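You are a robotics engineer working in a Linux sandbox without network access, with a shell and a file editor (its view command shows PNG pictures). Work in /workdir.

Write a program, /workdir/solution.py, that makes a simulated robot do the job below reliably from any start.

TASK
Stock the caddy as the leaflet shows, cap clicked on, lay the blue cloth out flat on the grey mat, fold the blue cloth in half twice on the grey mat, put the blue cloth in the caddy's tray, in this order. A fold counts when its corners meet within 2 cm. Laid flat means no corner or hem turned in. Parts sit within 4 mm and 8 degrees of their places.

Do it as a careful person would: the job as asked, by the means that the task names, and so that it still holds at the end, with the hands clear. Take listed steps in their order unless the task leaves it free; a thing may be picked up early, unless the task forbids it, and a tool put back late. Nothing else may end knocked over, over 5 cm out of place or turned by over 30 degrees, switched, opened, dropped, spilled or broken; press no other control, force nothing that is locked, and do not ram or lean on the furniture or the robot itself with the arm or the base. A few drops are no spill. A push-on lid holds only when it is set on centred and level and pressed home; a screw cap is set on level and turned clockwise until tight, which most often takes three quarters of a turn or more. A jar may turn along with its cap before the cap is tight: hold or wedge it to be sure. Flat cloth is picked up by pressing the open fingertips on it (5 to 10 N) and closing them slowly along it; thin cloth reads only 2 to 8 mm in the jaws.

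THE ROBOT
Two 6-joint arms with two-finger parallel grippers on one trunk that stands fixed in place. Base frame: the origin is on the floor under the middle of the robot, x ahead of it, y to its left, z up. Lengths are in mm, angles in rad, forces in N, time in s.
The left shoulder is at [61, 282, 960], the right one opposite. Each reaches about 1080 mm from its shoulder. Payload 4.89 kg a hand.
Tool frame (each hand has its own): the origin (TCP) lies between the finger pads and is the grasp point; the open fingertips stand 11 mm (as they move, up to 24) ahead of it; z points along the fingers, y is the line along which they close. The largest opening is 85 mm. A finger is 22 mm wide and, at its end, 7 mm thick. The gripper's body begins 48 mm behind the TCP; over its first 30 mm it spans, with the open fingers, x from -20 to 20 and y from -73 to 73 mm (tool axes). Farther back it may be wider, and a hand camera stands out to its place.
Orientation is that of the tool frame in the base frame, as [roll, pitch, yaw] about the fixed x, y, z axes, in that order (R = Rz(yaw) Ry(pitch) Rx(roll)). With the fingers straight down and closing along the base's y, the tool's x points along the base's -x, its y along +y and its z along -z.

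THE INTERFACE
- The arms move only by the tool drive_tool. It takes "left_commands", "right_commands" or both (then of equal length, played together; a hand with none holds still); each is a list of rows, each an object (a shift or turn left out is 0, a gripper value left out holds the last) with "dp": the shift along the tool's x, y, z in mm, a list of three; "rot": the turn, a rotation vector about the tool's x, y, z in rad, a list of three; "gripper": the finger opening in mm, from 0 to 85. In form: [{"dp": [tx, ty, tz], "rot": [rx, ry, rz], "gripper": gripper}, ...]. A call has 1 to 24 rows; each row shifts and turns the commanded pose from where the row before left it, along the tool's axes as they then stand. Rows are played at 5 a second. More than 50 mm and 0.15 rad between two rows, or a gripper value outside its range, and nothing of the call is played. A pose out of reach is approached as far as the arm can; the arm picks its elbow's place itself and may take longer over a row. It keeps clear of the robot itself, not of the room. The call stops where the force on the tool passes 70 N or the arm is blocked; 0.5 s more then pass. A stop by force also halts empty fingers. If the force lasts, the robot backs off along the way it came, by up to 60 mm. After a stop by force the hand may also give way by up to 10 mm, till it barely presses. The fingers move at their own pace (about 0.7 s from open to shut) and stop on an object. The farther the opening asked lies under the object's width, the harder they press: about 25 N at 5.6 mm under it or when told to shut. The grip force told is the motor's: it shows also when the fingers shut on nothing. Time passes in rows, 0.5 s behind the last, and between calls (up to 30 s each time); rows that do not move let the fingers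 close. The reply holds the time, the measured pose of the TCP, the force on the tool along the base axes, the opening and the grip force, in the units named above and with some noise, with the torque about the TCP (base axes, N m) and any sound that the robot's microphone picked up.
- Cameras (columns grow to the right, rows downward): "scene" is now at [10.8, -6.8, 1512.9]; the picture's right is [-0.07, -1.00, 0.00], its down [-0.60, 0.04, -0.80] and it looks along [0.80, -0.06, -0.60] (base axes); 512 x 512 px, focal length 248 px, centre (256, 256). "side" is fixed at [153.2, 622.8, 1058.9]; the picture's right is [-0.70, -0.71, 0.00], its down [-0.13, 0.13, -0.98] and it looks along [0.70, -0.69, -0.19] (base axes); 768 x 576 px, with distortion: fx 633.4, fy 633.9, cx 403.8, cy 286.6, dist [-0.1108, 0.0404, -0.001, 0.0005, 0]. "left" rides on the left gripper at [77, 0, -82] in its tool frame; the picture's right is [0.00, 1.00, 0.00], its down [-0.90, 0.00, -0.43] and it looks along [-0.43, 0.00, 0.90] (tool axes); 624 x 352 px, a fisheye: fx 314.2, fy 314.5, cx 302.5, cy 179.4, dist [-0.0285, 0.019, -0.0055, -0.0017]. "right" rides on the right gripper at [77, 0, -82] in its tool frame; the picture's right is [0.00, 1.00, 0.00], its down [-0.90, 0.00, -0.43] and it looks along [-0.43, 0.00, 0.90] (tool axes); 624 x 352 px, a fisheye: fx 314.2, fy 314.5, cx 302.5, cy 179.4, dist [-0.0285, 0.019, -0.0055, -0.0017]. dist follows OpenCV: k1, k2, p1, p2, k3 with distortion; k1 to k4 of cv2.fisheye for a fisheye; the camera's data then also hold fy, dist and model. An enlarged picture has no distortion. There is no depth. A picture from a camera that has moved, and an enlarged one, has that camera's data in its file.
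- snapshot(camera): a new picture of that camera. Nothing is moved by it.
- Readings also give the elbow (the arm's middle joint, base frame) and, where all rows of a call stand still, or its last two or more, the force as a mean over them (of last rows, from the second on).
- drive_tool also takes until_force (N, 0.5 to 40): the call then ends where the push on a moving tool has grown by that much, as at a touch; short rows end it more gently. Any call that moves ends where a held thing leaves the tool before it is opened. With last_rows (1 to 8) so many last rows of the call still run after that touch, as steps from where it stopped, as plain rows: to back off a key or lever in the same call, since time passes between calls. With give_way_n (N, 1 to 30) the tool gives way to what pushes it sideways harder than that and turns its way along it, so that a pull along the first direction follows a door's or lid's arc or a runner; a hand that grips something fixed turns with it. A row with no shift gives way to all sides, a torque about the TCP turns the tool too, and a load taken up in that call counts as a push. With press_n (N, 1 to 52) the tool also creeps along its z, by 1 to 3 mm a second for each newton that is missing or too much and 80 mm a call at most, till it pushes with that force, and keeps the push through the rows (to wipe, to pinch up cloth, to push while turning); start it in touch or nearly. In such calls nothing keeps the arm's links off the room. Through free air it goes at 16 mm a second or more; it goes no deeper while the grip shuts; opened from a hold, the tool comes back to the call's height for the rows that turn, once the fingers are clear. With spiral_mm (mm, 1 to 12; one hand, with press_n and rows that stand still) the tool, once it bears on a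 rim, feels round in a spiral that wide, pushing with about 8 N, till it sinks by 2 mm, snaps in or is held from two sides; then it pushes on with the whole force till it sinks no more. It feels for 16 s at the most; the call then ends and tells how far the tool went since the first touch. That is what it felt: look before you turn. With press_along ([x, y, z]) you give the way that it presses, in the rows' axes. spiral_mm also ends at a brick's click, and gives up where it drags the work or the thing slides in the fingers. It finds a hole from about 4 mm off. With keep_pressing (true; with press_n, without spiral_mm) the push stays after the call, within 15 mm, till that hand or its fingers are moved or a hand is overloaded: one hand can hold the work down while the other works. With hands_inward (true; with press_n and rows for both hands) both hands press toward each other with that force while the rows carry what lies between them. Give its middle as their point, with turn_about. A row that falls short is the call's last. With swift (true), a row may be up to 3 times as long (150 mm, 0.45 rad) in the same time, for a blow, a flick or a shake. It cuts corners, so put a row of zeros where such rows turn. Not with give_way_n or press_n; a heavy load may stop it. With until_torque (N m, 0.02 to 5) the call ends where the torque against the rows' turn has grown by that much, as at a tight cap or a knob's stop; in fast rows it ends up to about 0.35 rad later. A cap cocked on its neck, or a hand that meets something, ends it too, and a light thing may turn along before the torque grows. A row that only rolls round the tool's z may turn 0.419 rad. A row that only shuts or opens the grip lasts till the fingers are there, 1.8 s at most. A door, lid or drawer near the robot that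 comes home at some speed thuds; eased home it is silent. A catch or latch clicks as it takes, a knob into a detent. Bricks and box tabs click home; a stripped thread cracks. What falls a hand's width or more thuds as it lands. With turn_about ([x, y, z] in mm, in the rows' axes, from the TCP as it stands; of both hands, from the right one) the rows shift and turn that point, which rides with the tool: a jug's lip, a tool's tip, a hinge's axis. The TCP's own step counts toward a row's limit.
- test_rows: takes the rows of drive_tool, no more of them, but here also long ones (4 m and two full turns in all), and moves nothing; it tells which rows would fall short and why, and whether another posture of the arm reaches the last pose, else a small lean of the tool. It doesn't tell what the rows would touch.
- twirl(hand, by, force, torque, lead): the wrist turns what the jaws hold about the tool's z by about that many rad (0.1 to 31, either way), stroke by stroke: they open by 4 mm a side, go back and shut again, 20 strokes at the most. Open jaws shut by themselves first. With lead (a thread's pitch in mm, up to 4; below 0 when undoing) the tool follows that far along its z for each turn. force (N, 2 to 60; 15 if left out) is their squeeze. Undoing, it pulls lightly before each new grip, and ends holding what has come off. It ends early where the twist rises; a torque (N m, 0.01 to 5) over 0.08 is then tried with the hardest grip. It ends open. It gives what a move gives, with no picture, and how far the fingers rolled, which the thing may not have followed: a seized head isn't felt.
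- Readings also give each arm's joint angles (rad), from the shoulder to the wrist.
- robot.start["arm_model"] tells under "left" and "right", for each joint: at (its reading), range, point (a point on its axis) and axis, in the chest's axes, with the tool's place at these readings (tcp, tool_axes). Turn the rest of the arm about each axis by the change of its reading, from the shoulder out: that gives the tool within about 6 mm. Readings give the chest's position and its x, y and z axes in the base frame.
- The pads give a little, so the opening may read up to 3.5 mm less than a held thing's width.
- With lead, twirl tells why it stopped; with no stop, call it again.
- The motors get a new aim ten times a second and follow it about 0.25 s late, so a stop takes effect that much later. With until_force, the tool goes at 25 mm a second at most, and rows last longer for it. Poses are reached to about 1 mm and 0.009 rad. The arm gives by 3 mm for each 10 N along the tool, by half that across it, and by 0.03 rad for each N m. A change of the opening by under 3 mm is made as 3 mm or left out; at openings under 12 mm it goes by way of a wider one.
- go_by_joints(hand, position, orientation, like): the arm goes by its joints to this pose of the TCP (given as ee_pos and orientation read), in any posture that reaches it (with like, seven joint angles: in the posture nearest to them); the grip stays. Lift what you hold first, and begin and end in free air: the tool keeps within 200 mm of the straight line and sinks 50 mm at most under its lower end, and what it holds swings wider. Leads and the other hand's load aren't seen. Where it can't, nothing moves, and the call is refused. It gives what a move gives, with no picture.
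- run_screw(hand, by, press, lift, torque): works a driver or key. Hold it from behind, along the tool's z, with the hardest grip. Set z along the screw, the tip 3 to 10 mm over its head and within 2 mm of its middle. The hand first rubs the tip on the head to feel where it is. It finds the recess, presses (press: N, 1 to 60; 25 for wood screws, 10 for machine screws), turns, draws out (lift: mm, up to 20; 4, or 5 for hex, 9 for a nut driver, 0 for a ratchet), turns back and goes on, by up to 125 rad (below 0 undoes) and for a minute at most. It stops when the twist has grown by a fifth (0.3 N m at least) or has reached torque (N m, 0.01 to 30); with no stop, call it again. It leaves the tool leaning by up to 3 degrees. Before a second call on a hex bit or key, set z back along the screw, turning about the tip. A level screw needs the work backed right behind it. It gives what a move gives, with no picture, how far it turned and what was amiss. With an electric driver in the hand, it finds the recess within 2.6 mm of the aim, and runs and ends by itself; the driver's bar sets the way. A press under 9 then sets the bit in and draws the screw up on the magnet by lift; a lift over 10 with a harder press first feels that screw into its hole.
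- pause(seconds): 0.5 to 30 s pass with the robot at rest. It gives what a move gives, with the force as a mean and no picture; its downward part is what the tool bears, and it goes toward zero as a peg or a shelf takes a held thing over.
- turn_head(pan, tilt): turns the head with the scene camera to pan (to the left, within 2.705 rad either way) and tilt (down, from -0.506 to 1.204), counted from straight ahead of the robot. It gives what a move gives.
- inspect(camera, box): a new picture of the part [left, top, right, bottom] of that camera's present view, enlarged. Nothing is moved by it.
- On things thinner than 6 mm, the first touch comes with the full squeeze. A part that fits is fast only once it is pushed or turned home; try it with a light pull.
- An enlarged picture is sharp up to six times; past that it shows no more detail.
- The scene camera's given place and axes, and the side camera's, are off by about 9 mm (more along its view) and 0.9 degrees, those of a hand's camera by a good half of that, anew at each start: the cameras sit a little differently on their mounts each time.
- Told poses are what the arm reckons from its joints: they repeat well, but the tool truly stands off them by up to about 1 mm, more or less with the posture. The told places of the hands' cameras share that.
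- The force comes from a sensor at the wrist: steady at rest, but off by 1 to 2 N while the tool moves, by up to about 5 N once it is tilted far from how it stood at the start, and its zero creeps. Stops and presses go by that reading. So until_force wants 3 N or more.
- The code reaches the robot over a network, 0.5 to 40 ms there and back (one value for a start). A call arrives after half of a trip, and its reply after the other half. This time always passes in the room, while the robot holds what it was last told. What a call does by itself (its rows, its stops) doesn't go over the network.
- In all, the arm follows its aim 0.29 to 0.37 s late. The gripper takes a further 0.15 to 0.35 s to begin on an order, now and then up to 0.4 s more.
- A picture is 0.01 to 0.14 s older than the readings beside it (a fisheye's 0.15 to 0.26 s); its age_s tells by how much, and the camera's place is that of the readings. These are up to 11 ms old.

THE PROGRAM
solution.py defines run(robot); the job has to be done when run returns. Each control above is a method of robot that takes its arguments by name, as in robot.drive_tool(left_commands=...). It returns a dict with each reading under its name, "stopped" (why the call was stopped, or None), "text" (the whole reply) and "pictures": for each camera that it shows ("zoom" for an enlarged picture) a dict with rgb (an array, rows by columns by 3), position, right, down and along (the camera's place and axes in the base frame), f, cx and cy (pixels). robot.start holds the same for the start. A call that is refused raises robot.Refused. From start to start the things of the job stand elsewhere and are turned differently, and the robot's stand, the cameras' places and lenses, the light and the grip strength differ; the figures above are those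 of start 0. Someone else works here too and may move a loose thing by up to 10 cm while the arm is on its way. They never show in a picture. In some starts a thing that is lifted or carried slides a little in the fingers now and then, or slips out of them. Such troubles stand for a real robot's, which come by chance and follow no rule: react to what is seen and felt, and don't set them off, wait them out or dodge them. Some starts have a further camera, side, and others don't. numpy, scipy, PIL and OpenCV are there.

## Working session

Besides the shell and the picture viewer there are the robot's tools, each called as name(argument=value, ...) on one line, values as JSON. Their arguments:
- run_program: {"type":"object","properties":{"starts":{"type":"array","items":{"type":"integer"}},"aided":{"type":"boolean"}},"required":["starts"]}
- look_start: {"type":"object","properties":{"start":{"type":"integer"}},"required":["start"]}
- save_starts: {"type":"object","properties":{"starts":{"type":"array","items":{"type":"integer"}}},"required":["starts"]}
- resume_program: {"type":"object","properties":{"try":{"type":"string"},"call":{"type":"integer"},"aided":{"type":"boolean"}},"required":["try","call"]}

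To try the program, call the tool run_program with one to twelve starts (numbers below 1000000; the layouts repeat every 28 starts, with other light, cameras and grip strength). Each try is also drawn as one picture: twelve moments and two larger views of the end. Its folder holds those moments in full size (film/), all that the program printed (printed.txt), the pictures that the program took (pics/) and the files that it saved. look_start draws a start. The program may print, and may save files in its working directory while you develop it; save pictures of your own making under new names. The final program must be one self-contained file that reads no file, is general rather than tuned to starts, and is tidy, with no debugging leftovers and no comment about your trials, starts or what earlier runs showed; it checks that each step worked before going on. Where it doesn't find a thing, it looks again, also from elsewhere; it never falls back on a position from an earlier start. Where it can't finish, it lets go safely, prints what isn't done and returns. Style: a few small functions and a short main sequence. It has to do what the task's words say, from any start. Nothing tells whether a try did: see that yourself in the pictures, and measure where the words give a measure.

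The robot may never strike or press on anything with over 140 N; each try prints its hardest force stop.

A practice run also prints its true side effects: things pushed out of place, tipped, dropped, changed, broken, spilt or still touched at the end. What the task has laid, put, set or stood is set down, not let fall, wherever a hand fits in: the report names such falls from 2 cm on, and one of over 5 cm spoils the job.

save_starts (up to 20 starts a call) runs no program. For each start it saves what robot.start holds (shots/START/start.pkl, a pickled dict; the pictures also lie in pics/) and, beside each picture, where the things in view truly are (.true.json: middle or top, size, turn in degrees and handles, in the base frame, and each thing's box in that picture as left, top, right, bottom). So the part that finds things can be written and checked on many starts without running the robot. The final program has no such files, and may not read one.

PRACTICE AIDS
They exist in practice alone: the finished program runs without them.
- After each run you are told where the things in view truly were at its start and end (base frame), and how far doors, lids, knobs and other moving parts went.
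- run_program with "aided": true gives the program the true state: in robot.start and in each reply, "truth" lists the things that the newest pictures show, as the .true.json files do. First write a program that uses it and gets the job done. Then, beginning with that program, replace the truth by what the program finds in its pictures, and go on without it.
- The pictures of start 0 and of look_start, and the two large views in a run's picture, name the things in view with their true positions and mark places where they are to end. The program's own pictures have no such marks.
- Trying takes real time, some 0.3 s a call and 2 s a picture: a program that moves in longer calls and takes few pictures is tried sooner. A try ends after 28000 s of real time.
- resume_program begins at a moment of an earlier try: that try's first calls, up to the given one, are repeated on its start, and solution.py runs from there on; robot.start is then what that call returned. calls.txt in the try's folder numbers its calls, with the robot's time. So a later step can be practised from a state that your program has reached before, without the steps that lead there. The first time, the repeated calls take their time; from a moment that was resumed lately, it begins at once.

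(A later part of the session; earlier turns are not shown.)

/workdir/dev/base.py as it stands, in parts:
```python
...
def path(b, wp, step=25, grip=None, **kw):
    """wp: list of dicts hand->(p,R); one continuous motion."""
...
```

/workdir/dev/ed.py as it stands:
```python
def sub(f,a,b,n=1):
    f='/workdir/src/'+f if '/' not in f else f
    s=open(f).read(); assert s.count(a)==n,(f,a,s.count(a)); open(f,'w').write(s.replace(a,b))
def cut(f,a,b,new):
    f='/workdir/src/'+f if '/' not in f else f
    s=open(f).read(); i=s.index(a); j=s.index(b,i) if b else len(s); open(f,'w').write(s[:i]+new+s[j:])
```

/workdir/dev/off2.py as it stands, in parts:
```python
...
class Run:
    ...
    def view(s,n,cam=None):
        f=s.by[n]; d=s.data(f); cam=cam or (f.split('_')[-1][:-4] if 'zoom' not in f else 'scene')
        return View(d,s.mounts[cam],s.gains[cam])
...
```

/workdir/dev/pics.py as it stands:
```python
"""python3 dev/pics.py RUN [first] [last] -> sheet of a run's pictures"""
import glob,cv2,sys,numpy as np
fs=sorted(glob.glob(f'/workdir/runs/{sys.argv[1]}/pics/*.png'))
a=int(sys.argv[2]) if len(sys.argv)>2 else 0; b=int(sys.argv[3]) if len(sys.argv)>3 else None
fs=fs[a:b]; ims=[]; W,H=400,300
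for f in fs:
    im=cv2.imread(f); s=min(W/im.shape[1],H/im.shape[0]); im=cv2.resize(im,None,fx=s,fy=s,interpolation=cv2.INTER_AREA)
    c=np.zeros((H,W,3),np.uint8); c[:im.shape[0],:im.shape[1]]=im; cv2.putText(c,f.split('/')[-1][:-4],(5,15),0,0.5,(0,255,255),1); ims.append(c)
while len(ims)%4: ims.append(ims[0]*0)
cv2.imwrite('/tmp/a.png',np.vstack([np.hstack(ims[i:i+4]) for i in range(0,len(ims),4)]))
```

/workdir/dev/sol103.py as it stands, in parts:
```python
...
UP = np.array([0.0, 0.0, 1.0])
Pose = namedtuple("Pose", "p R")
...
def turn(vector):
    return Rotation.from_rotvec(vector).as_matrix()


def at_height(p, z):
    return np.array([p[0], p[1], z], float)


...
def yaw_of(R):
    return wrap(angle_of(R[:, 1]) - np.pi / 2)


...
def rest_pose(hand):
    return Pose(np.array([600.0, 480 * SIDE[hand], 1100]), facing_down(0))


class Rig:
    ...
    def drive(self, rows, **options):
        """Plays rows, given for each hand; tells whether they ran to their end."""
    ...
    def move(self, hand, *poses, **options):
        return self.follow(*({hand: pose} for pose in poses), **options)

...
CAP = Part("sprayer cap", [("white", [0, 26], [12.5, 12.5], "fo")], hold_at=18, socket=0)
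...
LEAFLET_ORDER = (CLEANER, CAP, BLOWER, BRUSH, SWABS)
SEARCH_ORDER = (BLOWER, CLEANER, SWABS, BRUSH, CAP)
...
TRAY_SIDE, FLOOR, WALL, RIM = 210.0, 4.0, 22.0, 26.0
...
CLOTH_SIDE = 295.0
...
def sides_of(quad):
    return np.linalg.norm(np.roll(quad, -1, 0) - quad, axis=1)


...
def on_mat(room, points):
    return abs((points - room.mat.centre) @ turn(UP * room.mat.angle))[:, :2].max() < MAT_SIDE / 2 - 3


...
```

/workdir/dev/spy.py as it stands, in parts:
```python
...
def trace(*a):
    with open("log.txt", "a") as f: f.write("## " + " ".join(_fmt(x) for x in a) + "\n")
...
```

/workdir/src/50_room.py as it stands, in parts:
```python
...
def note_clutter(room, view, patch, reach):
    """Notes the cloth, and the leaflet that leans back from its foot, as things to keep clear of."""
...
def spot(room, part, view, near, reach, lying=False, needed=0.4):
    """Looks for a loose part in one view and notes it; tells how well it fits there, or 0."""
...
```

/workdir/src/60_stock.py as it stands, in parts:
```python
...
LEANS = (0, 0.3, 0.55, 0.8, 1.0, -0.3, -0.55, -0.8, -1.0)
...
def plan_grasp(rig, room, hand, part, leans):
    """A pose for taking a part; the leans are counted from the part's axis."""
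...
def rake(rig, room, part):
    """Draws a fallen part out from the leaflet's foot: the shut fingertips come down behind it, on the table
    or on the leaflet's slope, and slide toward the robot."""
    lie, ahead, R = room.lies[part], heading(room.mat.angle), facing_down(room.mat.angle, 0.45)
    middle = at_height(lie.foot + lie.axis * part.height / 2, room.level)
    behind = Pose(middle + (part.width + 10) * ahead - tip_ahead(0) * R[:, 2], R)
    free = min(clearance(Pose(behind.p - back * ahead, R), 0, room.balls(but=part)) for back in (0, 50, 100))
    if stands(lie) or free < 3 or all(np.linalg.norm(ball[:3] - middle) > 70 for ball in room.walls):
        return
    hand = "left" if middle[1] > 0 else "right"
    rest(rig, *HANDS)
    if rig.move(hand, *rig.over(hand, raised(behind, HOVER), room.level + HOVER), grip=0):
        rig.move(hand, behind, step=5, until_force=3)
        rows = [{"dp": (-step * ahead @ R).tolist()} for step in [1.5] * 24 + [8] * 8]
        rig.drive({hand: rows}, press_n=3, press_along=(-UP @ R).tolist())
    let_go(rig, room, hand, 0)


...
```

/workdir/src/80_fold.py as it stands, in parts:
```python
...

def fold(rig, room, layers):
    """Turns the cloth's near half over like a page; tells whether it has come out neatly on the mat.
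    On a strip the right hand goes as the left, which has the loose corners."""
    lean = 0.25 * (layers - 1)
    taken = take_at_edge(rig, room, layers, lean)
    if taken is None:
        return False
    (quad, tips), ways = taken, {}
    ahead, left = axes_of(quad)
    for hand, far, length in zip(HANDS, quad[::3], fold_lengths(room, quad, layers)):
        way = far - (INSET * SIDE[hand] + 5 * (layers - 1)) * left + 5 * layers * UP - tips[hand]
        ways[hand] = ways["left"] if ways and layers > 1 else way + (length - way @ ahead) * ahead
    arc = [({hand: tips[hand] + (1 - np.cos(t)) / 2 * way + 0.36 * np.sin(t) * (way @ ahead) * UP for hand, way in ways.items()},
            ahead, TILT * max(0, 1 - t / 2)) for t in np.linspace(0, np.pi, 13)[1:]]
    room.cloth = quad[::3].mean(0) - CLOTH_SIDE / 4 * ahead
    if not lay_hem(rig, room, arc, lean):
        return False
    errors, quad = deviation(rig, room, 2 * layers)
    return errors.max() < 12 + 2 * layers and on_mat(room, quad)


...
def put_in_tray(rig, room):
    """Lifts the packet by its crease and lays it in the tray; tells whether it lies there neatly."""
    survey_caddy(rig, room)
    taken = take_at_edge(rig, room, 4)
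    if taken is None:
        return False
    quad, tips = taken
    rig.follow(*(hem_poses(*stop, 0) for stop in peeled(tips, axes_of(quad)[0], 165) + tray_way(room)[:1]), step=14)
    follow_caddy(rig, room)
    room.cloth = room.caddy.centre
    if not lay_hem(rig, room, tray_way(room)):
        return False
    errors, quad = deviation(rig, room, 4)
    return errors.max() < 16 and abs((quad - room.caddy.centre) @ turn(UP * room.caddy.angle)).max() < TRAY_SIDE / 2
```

```bash
cd /workdir && grep -v "^      T" runs/106_start5027/log.txt | cut -c1-190 | head -120; python3 dev/pics.py 106_start5027 4
```

```text
1 None inspe camera=scene box=[273, 223, 395, 288]
## caddy ([ 776.  -373.5  740. ], 0.000) 0.831
2 None inspe camera=scene box=[117, 228, 235, 296]
## spot swab tube ([850.5 243.  740. ], [0. 0. 1.]) 0.824
## spot lens brush ([951.67  77.29 747.  ], [-0.04  1.    0.  ]) 0.650
## spot lens brush ([938.67  94.54 740.  ], [0. 0. 1.]) 0.161
3 533.3 drive left=14 l[963.1, 122.8, 912.2] F[-0.4, -0.3, 1.1] w0.0 g29.8
4 538.8 drive left=24 until_force=3 l[964.5, 123.6, 794.7] F[-0.1, -0.3, 1.6] w0.0 g29.4
5 540.0 drive left=7 until_force=3 l[964.8, 123.5, 789.5] F[-0.5, 0.0, 1.1] w0.0 g29.7 !! stopped in row 3 (left hand): the force on the tool changed by as much as was asked; the commanded p
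6 545.4 drive left=24 press_n=3 press_along=[0.4349655341112304, 0.0, 0.9004471023526764] l[927.5, 123.8, 780.3] F[0.2, 0.0, 1.5] w0.0 g29.9
7 547.7 drive left=8 press_n=3 press_along=[0.4349655341112304, 0.0, 0.9004471023526764] l[863.0, 124.2, 775.9] F[0.1, -0.3, 1.3] w0.0 g29.9
8 548.8 drive left=2 l[863.0, 124.2, 776.1] F[-0.1, -0.3, 1.3] w0.0 g29.7
9 551.4 drive left=10 l[863.2, 123.9, 890.5] F[0.0, -0.2, 0.7] w0.0 g29.4
10 552.7 drive left=3 l[863.2, 123.9, 890.4] F[0.0, -0.3, 1.0] w0.0 g30.0
11 555.7 drive left=12 l[599.5, 481.1, 1098.7] F[0.2, 0.1, 0.5] w0.0 g30.4
12 None inspe camera=scene box=[273, 223, 395, 288]
## caddy ([ 776. -374.  740.], 0.000) 0.833
13 None inspe camera=scene box=[117, 228, 235, 296]
## spot swab tube ([850.5 243.  740. ], [0. 0. 1.]) 0.816
## spot lens brush ([826.18 241.19 747.  ], [0.98 0.22 0.  ]) 0.327
14 None inspe camera=scene box=[203, 225, 315, 292]
## spot lens brush ([933.33 144.71 747.  ], [ 0.04 -1.    0.  ]) 0.898
## spot lens brush ([936.33 137.71 740.  ], [0. 0. 1.]) 0.166
15 562.5 drive left=14 l[849.0, 242.5, 887.8] F[0.0, -0.1, 0.1] w38.0 g0.1
16 563.8 drive left=3 l[850.7, 243.4, 890.7] F[0.1, 0.2, -0.1] w38.0 g0.1
17 None snaps camera=left
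18 None inspe camera=left box=[177, 56, 417, 258]
## spot swab tube ([851.   244.25 740.  ], [0. 0. 1.]) 0.809
## grasp left swab tube [851.   244.25 812.  ] 0.000 [-0.  0. -1.]
19 565.5 drive left=4 l[851.0, 244.6, 889.6] F[0.5, 0.3, -0.2] w38.0 g0.0
20 566.7 drive left=3 l[850.9, 243.8, 889.5] F[0.3, 0.5, 0.3] w38.0 g0.1
21 571.2 drive left=19 until_force=8 l[851.1, 244.0, 813.0] F[0.5, 0.2, 0.8] w38.0 g0.1
22 572.4 drive left=3 l[851.0, 244.1, 812.2] F[0.8, 0.5, 0.2] w38.0 g0.1
23 574.1 drive left=2 l[851.0, 244.1, 812.3] F[1.0, 0.4, 0.7] w20.3 g40.0
24 578.7 drive left=19 l[784.9, -30.7, 829.9] F[0.5, 0.6, 0.3] w20.3 g39.6
25 580.0 drive left=3 l[784.6, -29.4, 829.8] F[0.5, 0.6, 1.1] w20.3 g39.4
26 581.4 drive left=4 l[785.4, -30.3, 829.2] F[0.8, 0.6, 0.0] w20.3 g40.0
27 582.7 drive left=3 l[784.4, -30.3, 829.6] F[0.5, 0.5, -0.4] w20.3 g40.3
28 584.4 drive left=12 until_force=4 l[785.6, -30.4, 812.3] F[0.6, -0.2, 1.9] w20.3 g40.0 !! stopped in row 6 (left hand): the force on the tool changed by as much as was asked; the commande
## stand True [ 0.6 -0.4 -0. ]
29 585.9 drive left=2 l[785.7, -30.4, 812.3] F[0.3, 0.3, 0.9] w38.0 g0.1
30 588.2 drive left=8 l[785.4, -30.3, 889.5] F[-0.1, 0.1, -0.2] w38.0 g0.0
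31 589.4 drive left=3 l[785.5, -30.2, 890.7] F[0.5, 0.4, -0.3] w38.0 g0.0
32 593.1 drive left=14 l[597.9, 478.2, 1101.2] F[0.9, 0.5, 0.5] w38.0 g0.1
33 596.8 drive left=14 l[947.3, 97.6, 910.4] F[-0.7, 0.2, 2.1] w0.0 g31.3
34 602.2 drive left=24 until_force=3 l[949.3, 97.2, 791.2] F[-0.1, -0.3, 2.1] w0.0 g32.3
35 604.2 drive left=6 until_force=3 l[950.0, 97.1, 766.4] F[-0.7, 0.0, 2.6] w0.0 g31.8 !! stopped in row 6 (left hand): the force on the tool changed by as much as was asked; the commanded p
36 609.7 drive left=24 press_n=3 press_along=[0.4349655341112304, 0.0, 0.9004471023526764] l[912.1, 98.2, 766.3] F[1.8, 0.0, 3.6] w0.0 g31.7
37 612.0 drive left=8 press_n=3 press_along=[0.4349655341112304, 0.0, 0.9004471023526764] l[848.8, 98.4, 766.3] F[0.7, -0.1, 4.3] w0.0 g31.9
38 613.0 drive left=2 l[848.5, 98.3, 766.2] F[0.9, -0.3, 4.9] w0.0 g31.5
39 615.7 drive left=10 l[848.1, 98.7, 889.5] F[-1.1, -0.1, 0.7] w0.0 g31.6
40 616.9 drive left=3 l[848.1, 98.7, 889.4] F[-0.5, 0.0, 0.8] w0.0 g31.9
41 620.2 drive left=13 l[598.9, 479.7, 1098.1] F[0.5, 0.9, -0.2] w0.0 g31.4
42 None inspe camera=scene box=[273, 223, 395, 288]
## caddy ([ 776. -373.  740.], 0.000) 0.832
43 None inspe camera=scene box=[117, 228, 235, 296]
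## spot swab tube ([1015.    115.75  740.  ], [0. 0. 1.]) 0.088
## spot lens brush ([825.67 142.46 747.  ], [-0.04 -1.    0.  ]) 0.703
## spot lens brush ([828.42 136.71 740.  ], [0. 0. 1.]) 0.129
44 None inspe camera=scene box=[203, 225, 315, 292]
## spot swab tube ([787.75 -30.75 740.  ], [0. 0. 1.]) 0.841
45 629.1 drive left=17 l[823.3, 91.3, 888.5] F[0.6, -0.3, 1.4] w31.9 g0.0
46 630.3 drive left=3 l[823.1, 90.3, 890.6] F[0.2, -0.5, 1.2] w31.9 g0.1
47 None snaps camera=left
## spot swab tube ([777.75 -40.75 740.  ], [0. 0. 1.]) 0.000
## spot swab tube ([895.5  66.5 740. ], [0. 0. 1.]) 0.053
48 None inspe camera=left box=[219, 153, 383, 316]
## spot lens brush ([832.71 143.66 747.  ], [-0.06 -1.    0.  ]) 0.806
## grasp left lens brush [829.48  91.44 768.64] -1.633 [ 0.54  0.   -0.84]
49 632.5 drive left=4 l[829.9, 90.9, 889.7] F[0.6, 0.0, 0.8] w31.9 g0.0
50 633.7 drive left=3 l[830.0, 91.7, 890.1] F[0.7, -0.2, 1.2] w31.9 g0.1
51 639.2 drive left=24 until_force=8 l[829.4, 92.0, 773.4] F[0.4, -0.4, 1.8] w31.9 g0.0
52 640.6 drive left=4 until_force=8 l[829.4, 92.0, 768.3] F[1.1, -0.5, 1.6] w31.9 g0.1
53 641.9 drive left=3 l[829.3, 91.9, 768.5] F[0.6, -0.6, 1.5] w31.9 g0.0
54 643.4 drive left=2 l[829.3, 91.9, 768.4] F[0.7, -0.6, 1.6] w13.9 g39.7
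55 648.3 drive left=21 l[700.3, -99.4, 808.0] F[-0.3, -0.6, 1.5] w13.9 g40.1
56 649.6 drive left=3 l[699.1, -99.4, 809.2] F[-0.8, -0.8, 0.9] w13.9 g40.0
57 651.0 drive left=4 l[699.1, -99.5, 809.3] F[-0.8, -1.1, 1.6] w13.9 g39.8
58 652.9 drive left=12 until_force=4 l[699.9, -99.4, 790.2] F[-0.6, -0.8, 2.2] w13.9 g40.1 !! stopped in row 6 (left hand): the force on the tool changed by as much as was asked; the command
## stand True [ 0.44 -0.07 -1.67]
59 654.5 drive left=2 l[699.8, -99.4, 790.2] F[-0.8, -0.9, 0.9] w31.6 g0.0
60 657.0 drive left=9 l[699.8, -99.5, 889.7] F[-0.4, -0.7, 1.1] w31.6 g0.0
61 660.7 drive left=15 l[600.1, 480.0, 1099.8] F[0.5, 0.2, 0.4] w31.6 g0.0
62 664.5 drive right=16 r[908.9, -409.1, 904.9] F[0.5, 0.4, 0.4] w69.9 g0.0
63 None inspe camera=right box=[227, 101, 375, 260]
## socket lens brush [ 774.5  -372.25  740.  ] 0.872
64 667.8 drive right=12 r[705.0, -120.5, 892.7] F[0.7, 0.0, 0.3] w31.9 g0.1
65 669.0 drive right=3 r[705.2, -119.5, 889.7] F[-0.2, 0.1, 0.1] w31.9 g0.1
66 None snaps camera=right
## spot swab tube ([785.25 -30.   740.  ], [0. 0. 1.]) 0.402
67 None inspe camera=right box=[191, 65, 413, 253]
## spot lens brush ([ 703.5  -118.75  740.  ], [0. 0. 1.]) 0.730
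## grasp right lens brush [ 703.5  -118.75  796.  ] 1.571 [-0.  0. -1.]
68 670.7 drive right=4 r[703.1, -119.3, 889.6] F[0.0, 0.3, -0.1] w31.9 g0.0
69 672.0 drive right=3 r[703.3, -118.5, 889.6] F[-0.1, -0.2, -0.1] w31.9 g0.0
70 677.0 drive right=22 until_force=8 r[703.7, -118.6, 797.2] F[0.4, 0.0, 0.1] w31.9 g0.1
71 678.3 drive right=3 r[703.5, -118.5, 796.1] F[0.1, 0.2, 0.4] w31.9 g0.1
72 679.9 drive right=2 r[703.6, -118.5, 796.2] F[0.3, 0.4, 0.6] w13.9 g39.7
73 683.0 drive right=12 r[814.3, -217.0, 810.6] F[0.1, 0.2, -0.2] w13.6 g39.3
74 None snaps camera=right
## slide lens brush 8.000 0.933
75 686.5 drive right=13 r[705.0, -120.1, 834.5] F[0.4, -0.3, 0.0] w13.6 g39.5
76 687.7 drive right=3 r[704.9, -120.3, 835.5] F[0.5, -0.6, 0.3] w13.6 g40.0
77 689.2 drive right=4 r[704.9, -119.3, 835.5] F[0.4, -0.6, 0.1] w13.6 g39.6
78 691.4 drive right=11 until_force=4 r[705.2, -120.2, 805.5] F[0.4, 0.0, 1.4] w13.6 g40.2 !! stopped in row 8 (right hand): the force on the tool changed by as much as was asked; the comman
## stand True [  0.2   -0.45 -15.7 ]
79 692.8 drive right=2 r[705.2, -120.2, 805.5] F[0.1, -0.1, 0.6] w31.9 g0.0
80 695.1 drive right=8 r[704.9, -119.4, 890.1] F[0.3, -0.4, -0.2] w31.9 g0.0
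81 696.4 drive right=3 r[704.9, -120.4, 890.1] F[0.3, -0.3, 0.3] w31.9 g0.1
82 700.0 drive right=15 r[600.6, -479.9, 1101.7] F[-0.3, -0.2, 0.0] w31.9 g0.0
83 None inspe camera=scene box=[286, 227, 351, 287]
## home lens brush 0.069
84 None inspe camera=scene box=[273, 223, 395, 288]
## caddy ([ 776.  -372.5  740. ], 0.008) 0.848
85 None inspe camera=scene box=[286, 227, 350, 287]
## home lens brush 0.068
86 None inspe camera=scene box=[273, 223, 395, 288]
## caddy ([ 776.  -372.5  740. ], 0.008) 0.829
87 None inspe camera=scene box=[273, 223, 395, 288]
## caddy ([ 776.  -372.5  740. ], 0.008) 0.831
```

View /tmp/a.png

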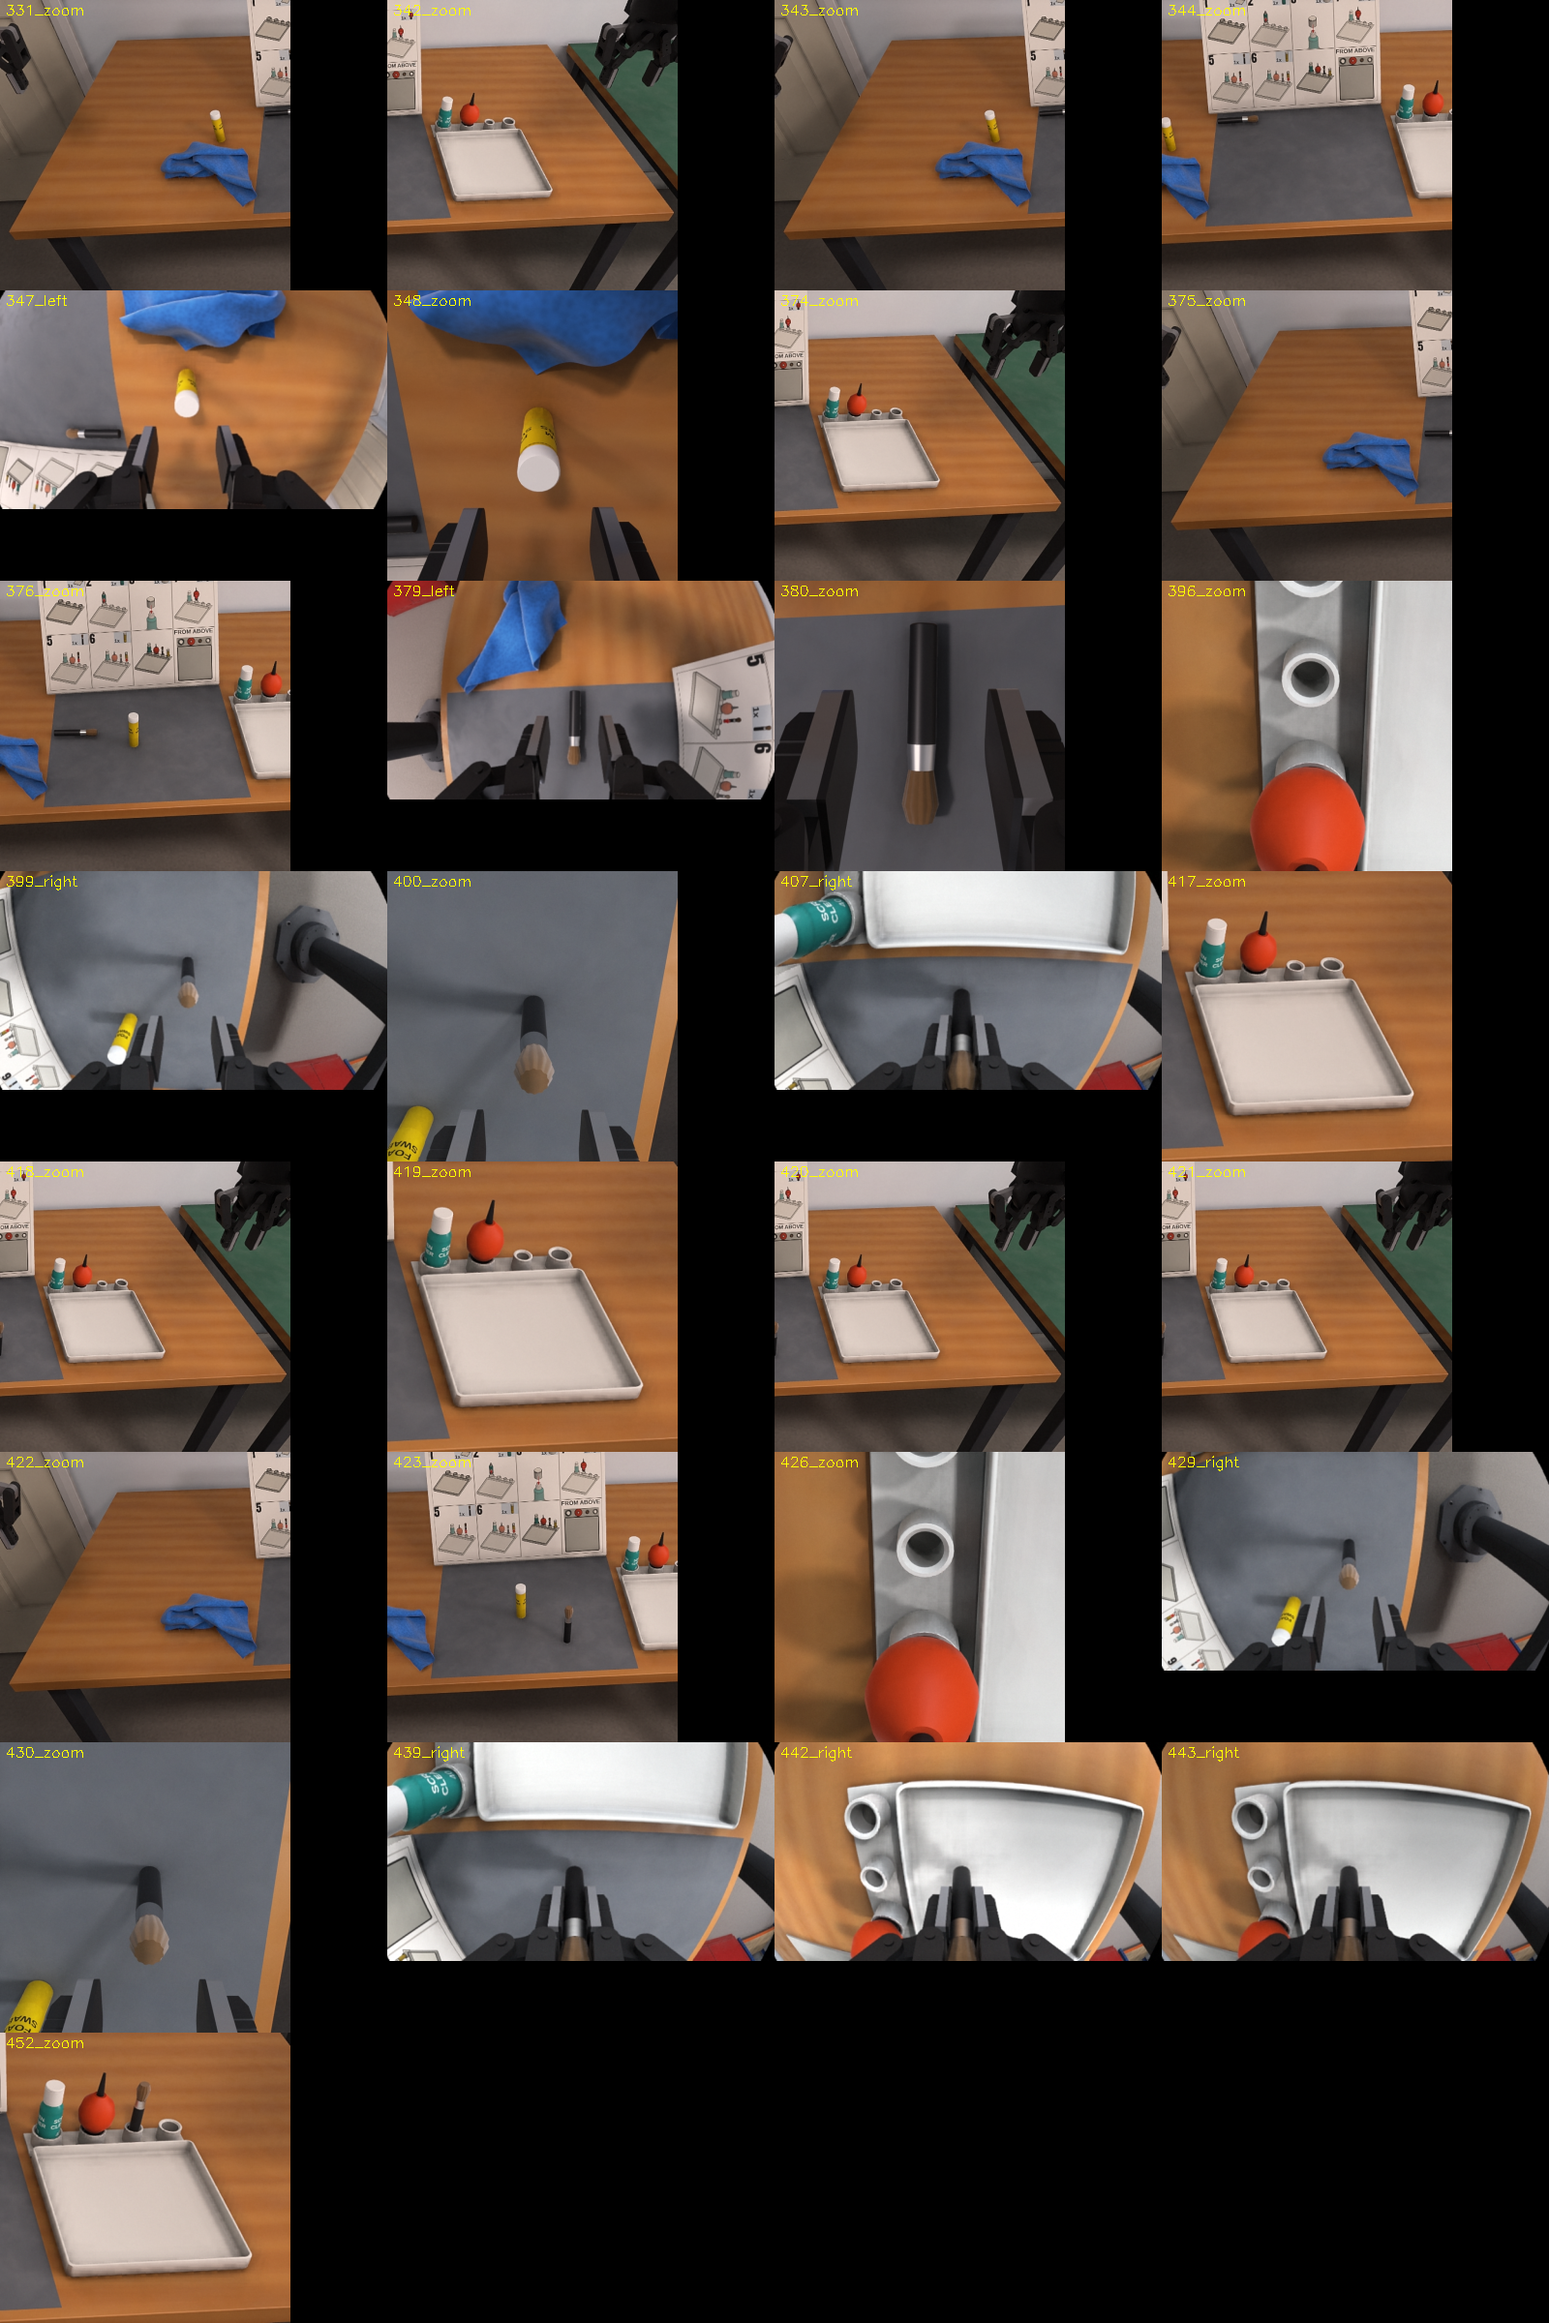

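```bash
cd /workdir && python3 - <<'E'
import sys; sys.path.insert(0,'dev')
from ed import *
sub('60_stock.py','''    middle = at_height(lie.foot + lie.axis * part.height / 2, room.level)
''','''    middle = at_height(lie.foot + lie.axis * part.height / 2, room.level + 7)
''')
sub('60_stock.py','''        rig.move(hand, behind, step=5, until_force=3)
        rows = [{"dp": (-step * ahead @ R).tolist()} for step in [1.5] * 24 + [8] * 8]
        rig.drive({hand: rows}, press_n=3, press_along=(-UP @ R).tolist())
''','''        for back in (0, 12, 24):
            rig.move(hand, Pose(behind.p - back * ahead, R), step=5, until_force=3)
        rig.move(hand, Pose(rig.pose(hand).p - 70 * ahead, R), step=5, until_force=8)
''')
E
cat > /tmp/w.py <<'E'
import sys,glob,json,os,pickle
sys.path.insert(0,'/workdir/dev')
from multiprocessing import Pool
from off2 import *
import off2
old={}; exec(''.join(open(f).read()+'\n' for f in sorted(glob.glob('/workdir/dev/old103/*.py')))+'\ndef trace(*a): pass\n',old)
class FR:
    def pose(s,h): return rest_pose(h)
def one(d):
    run=os.path.basename(d); R=Run(run); room=R.room
    zs=[n for n,f in R.by.items() if 'zoom' in f]
    v=R.view(zs[2]); patch=room.mat.centre+[40,400,0]
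    old['note_clutter'](room,v,patch,270); w0=room.walls; room.walls=[]
    note_clutter(room,v,patch,270); w1=room.walls
    for p in SEARCH_ORDER: spot(room,p,v,patch,270)
    s=f'{run} walls {len(w0)//9} {len(w1)//14} x {min([b[0] for b in w0],default=0):.0f} {min([b[0] for b in w1],default=0):.0f}'
    for p in LEAFLET_ORDER:
        if p not in room.lies: s+=' | ?'; continue
        sl=[l for l in LEANS if abs(l)>=p.lean and (l>-1 or p is not CAP)]
        r=[]
        for w in (w0,w1):
            room.walls=w; r.append((plan_grasp(FR(),room,'right',p,[p.lean]),plan_grasp(FR(),room,'left',p,sl)))
        f=lambda g:'none' if g is None else f'{yaw_of(g.R):.1f}/{np.arccos(min(1,-g.R[2,2])):.1f}'
        a,b=(' '.join(map(f,x)) for x in r)
        s+=' | =' if a==b else f' | {p.name[:6]} {room.lies[p].foot[:2].round()} {a} -> {b}'
        room.lies.pop(p)
    return s
if __name__=='__main__':
    ds=sorted(sum((glob.glob(f'/workdir/runs/{r}_*') for r in sys.argv[1:]),[]))
    with Pool(2) as P:
        for s in P.map(one,ds): print(s)
E
ls dev/old103; time python3 /tmp/w.py 103 104 105
```

```text
00_head.py
10_geometry.py
20_rig.py
30_calib.py
40_parts.py
45_caddy.py
50_room.py
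60_stock.py
70_seecloth.py
75_cloth.py
77_edge.py
78_flat.py
80_fold.py
90_main.py
103_start5000 walls 14 14 x 1033 1036 | = | = | = | = | =
103_start5001 walls 7 7 x 1093 1096 | = | = | = | = | =
103_start5002 walls 18 18 x 1027 1024 | = | = | = | = | =
103_start5003 walls 14 14 x 1063 1066 | = | = | = | = | =
103_start5004 walls 0 0 x 0 0 | = | = | = | = | =
103_start5005 walls 0 0 x 0 0 | = | = | = | = | =
103_start5006 walls 0 0 x 0 0 | = | = | = | = | =
103_start5007 walls 0 0 x 0 0 | = | = | = | = | =
103_start5008 walls 9 9 x 1063 1066 | = | = | = | = | =
103_start5009 walls 0 0 x 0 0 | = | = | = | = | =
103_start5010 walls 11 11 x 1069 1072 | = | = | = | = | =
103_start5011 walls 0 0 x 0 0 | = | ? | = | = | =
104_start5012 walls 4 4 x 1039 1042 | = | = | = | = | =
104_start5013 walls 4 4 x 1033 1036 | = | = | = | = | =
104_start5014 walls 9 9 x 1051 1054 | = | = | = | = | =
104_start5015 walls 12 12 x 1075 1078 | = | = | = | = | =
104_start5016 walls 0 0 x 0 0 | = | = | = | = | =
104_start5017 walls 9 9 x 1033 1036 | = | = | = | = | =
104_start5018 walls 16 16 x 1027 1030 | = | = | = | = | =
104_start5019 walls 14 14 x 1009 1012 | = | = | = | = | =
104_start5020 walls 15 15 x 1051 1054 | = | = | = | = | =
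104_start5021 walls 0 0 x 0 0 | = | = | = | = | =
104_start5022 walls 14 14 x 1069 1072 | = | = | = | = | =
104_start5023 walls 7 7 x 1087 1090 | = | = | = | = | =
105_start140501 walls 0 0 x 0 0 | = | = | = | = | =
105_start262147 walls 7 7 x 1087 1090 | = | = | = | = | =
105_start31337 walls 10 10 x 1033 1036 | = | = | = | = | =
105_start408913 walls 4 4 x 1033 1036 | = | = | = | = | =
105_start5024 walls 0 0 x 0 0 | = | = | = | = | =
105_start5025 walls 17 17 x 985 988 | screen [918. 300.] none 0.3/0.0 -> none 0.0/0.0 | = | = | lens b [949. 208.] none 0.0/0.5 -> none 0.0/0.3 | swab t [979. 343.] none -0.3/0.3 -> none 0.0/0.3
105_start5026 walls 11 11 x 1057 1060 | = | = | = | = | =
105_start5027 walls 9 9 x 1027 982 | = | = | = | = | =
105_start555019 walls 12 12 x 1075 1078 | = | = | = | = | =
105_start730004 walls 15 15 x 1033 1036 | = | = | = | = | =
105_start77123 walls 7 7 x 1087 1090 | ? | = | ? | = | ?
105_start999331 walls 7 7 x 1087 1090 | = | = | = | = | =
real	0m51.154s
user	1m28.559s
sys	0m3.967s
```

```bash
cd /workdir && python3 - <<'E'
import sys; sys.path.insert(0,'dev')
from ed import *
sub('80_fold.py','''def fold(rig, room, layers):''','''def overshoot(quad, *across):
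    """How far one half of a fold reaches past the other, going by the lengths of sides that run across its crease."""
    return 2 * sides_of(quad)[list(across)].max() - CLOTH_SIDE


def fold(rig, room, layers):''')
sub('80_fold.py','''    return errors.max() < 12 + 2 * layers and on_mat(room, quad)''','''    across = [1, 3] if layers == 1 else [0]
    return errors.max() < 12 + 2 * layers and overshoot(quad, across) < 15 and on_mat(room, quad)''')
sub('80_fold.py','def overshoot(quad, *across)','def overshoot(quad, across)')
sub('80_fold.py','[list(across)]','[across]')
sub('80_fold.py','''    return errors.max() < 16 and abs((quad - room.caddy.centre) @ turn(UP * room.caddy.angle)).max() < TRAY_SIDE / 2''',
'''    return (errors.max() < 16 and overshoot(quad, [3]) < 21
            and abs((quad - room.caddy.centre) @ turn(UP * room.caddy.angle)).max() < TRAY_SIDE / 2)''')
E
bash dev/final.sh; python3 -c "
import random; random.seed(7)
print([(s,s%28) for s in [random.randrange(10000,990000)//28*28+k for k in (15,13,8,0,3,6,19,22,25)]])"
```

```text
1879 lines; longest 142
[(349567, 15), (168181, 13), (423984, 8), (692552, 0), (60623, 3), (85938, 6), (871183, 19), (571922, 22), (108721, 25)]
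```

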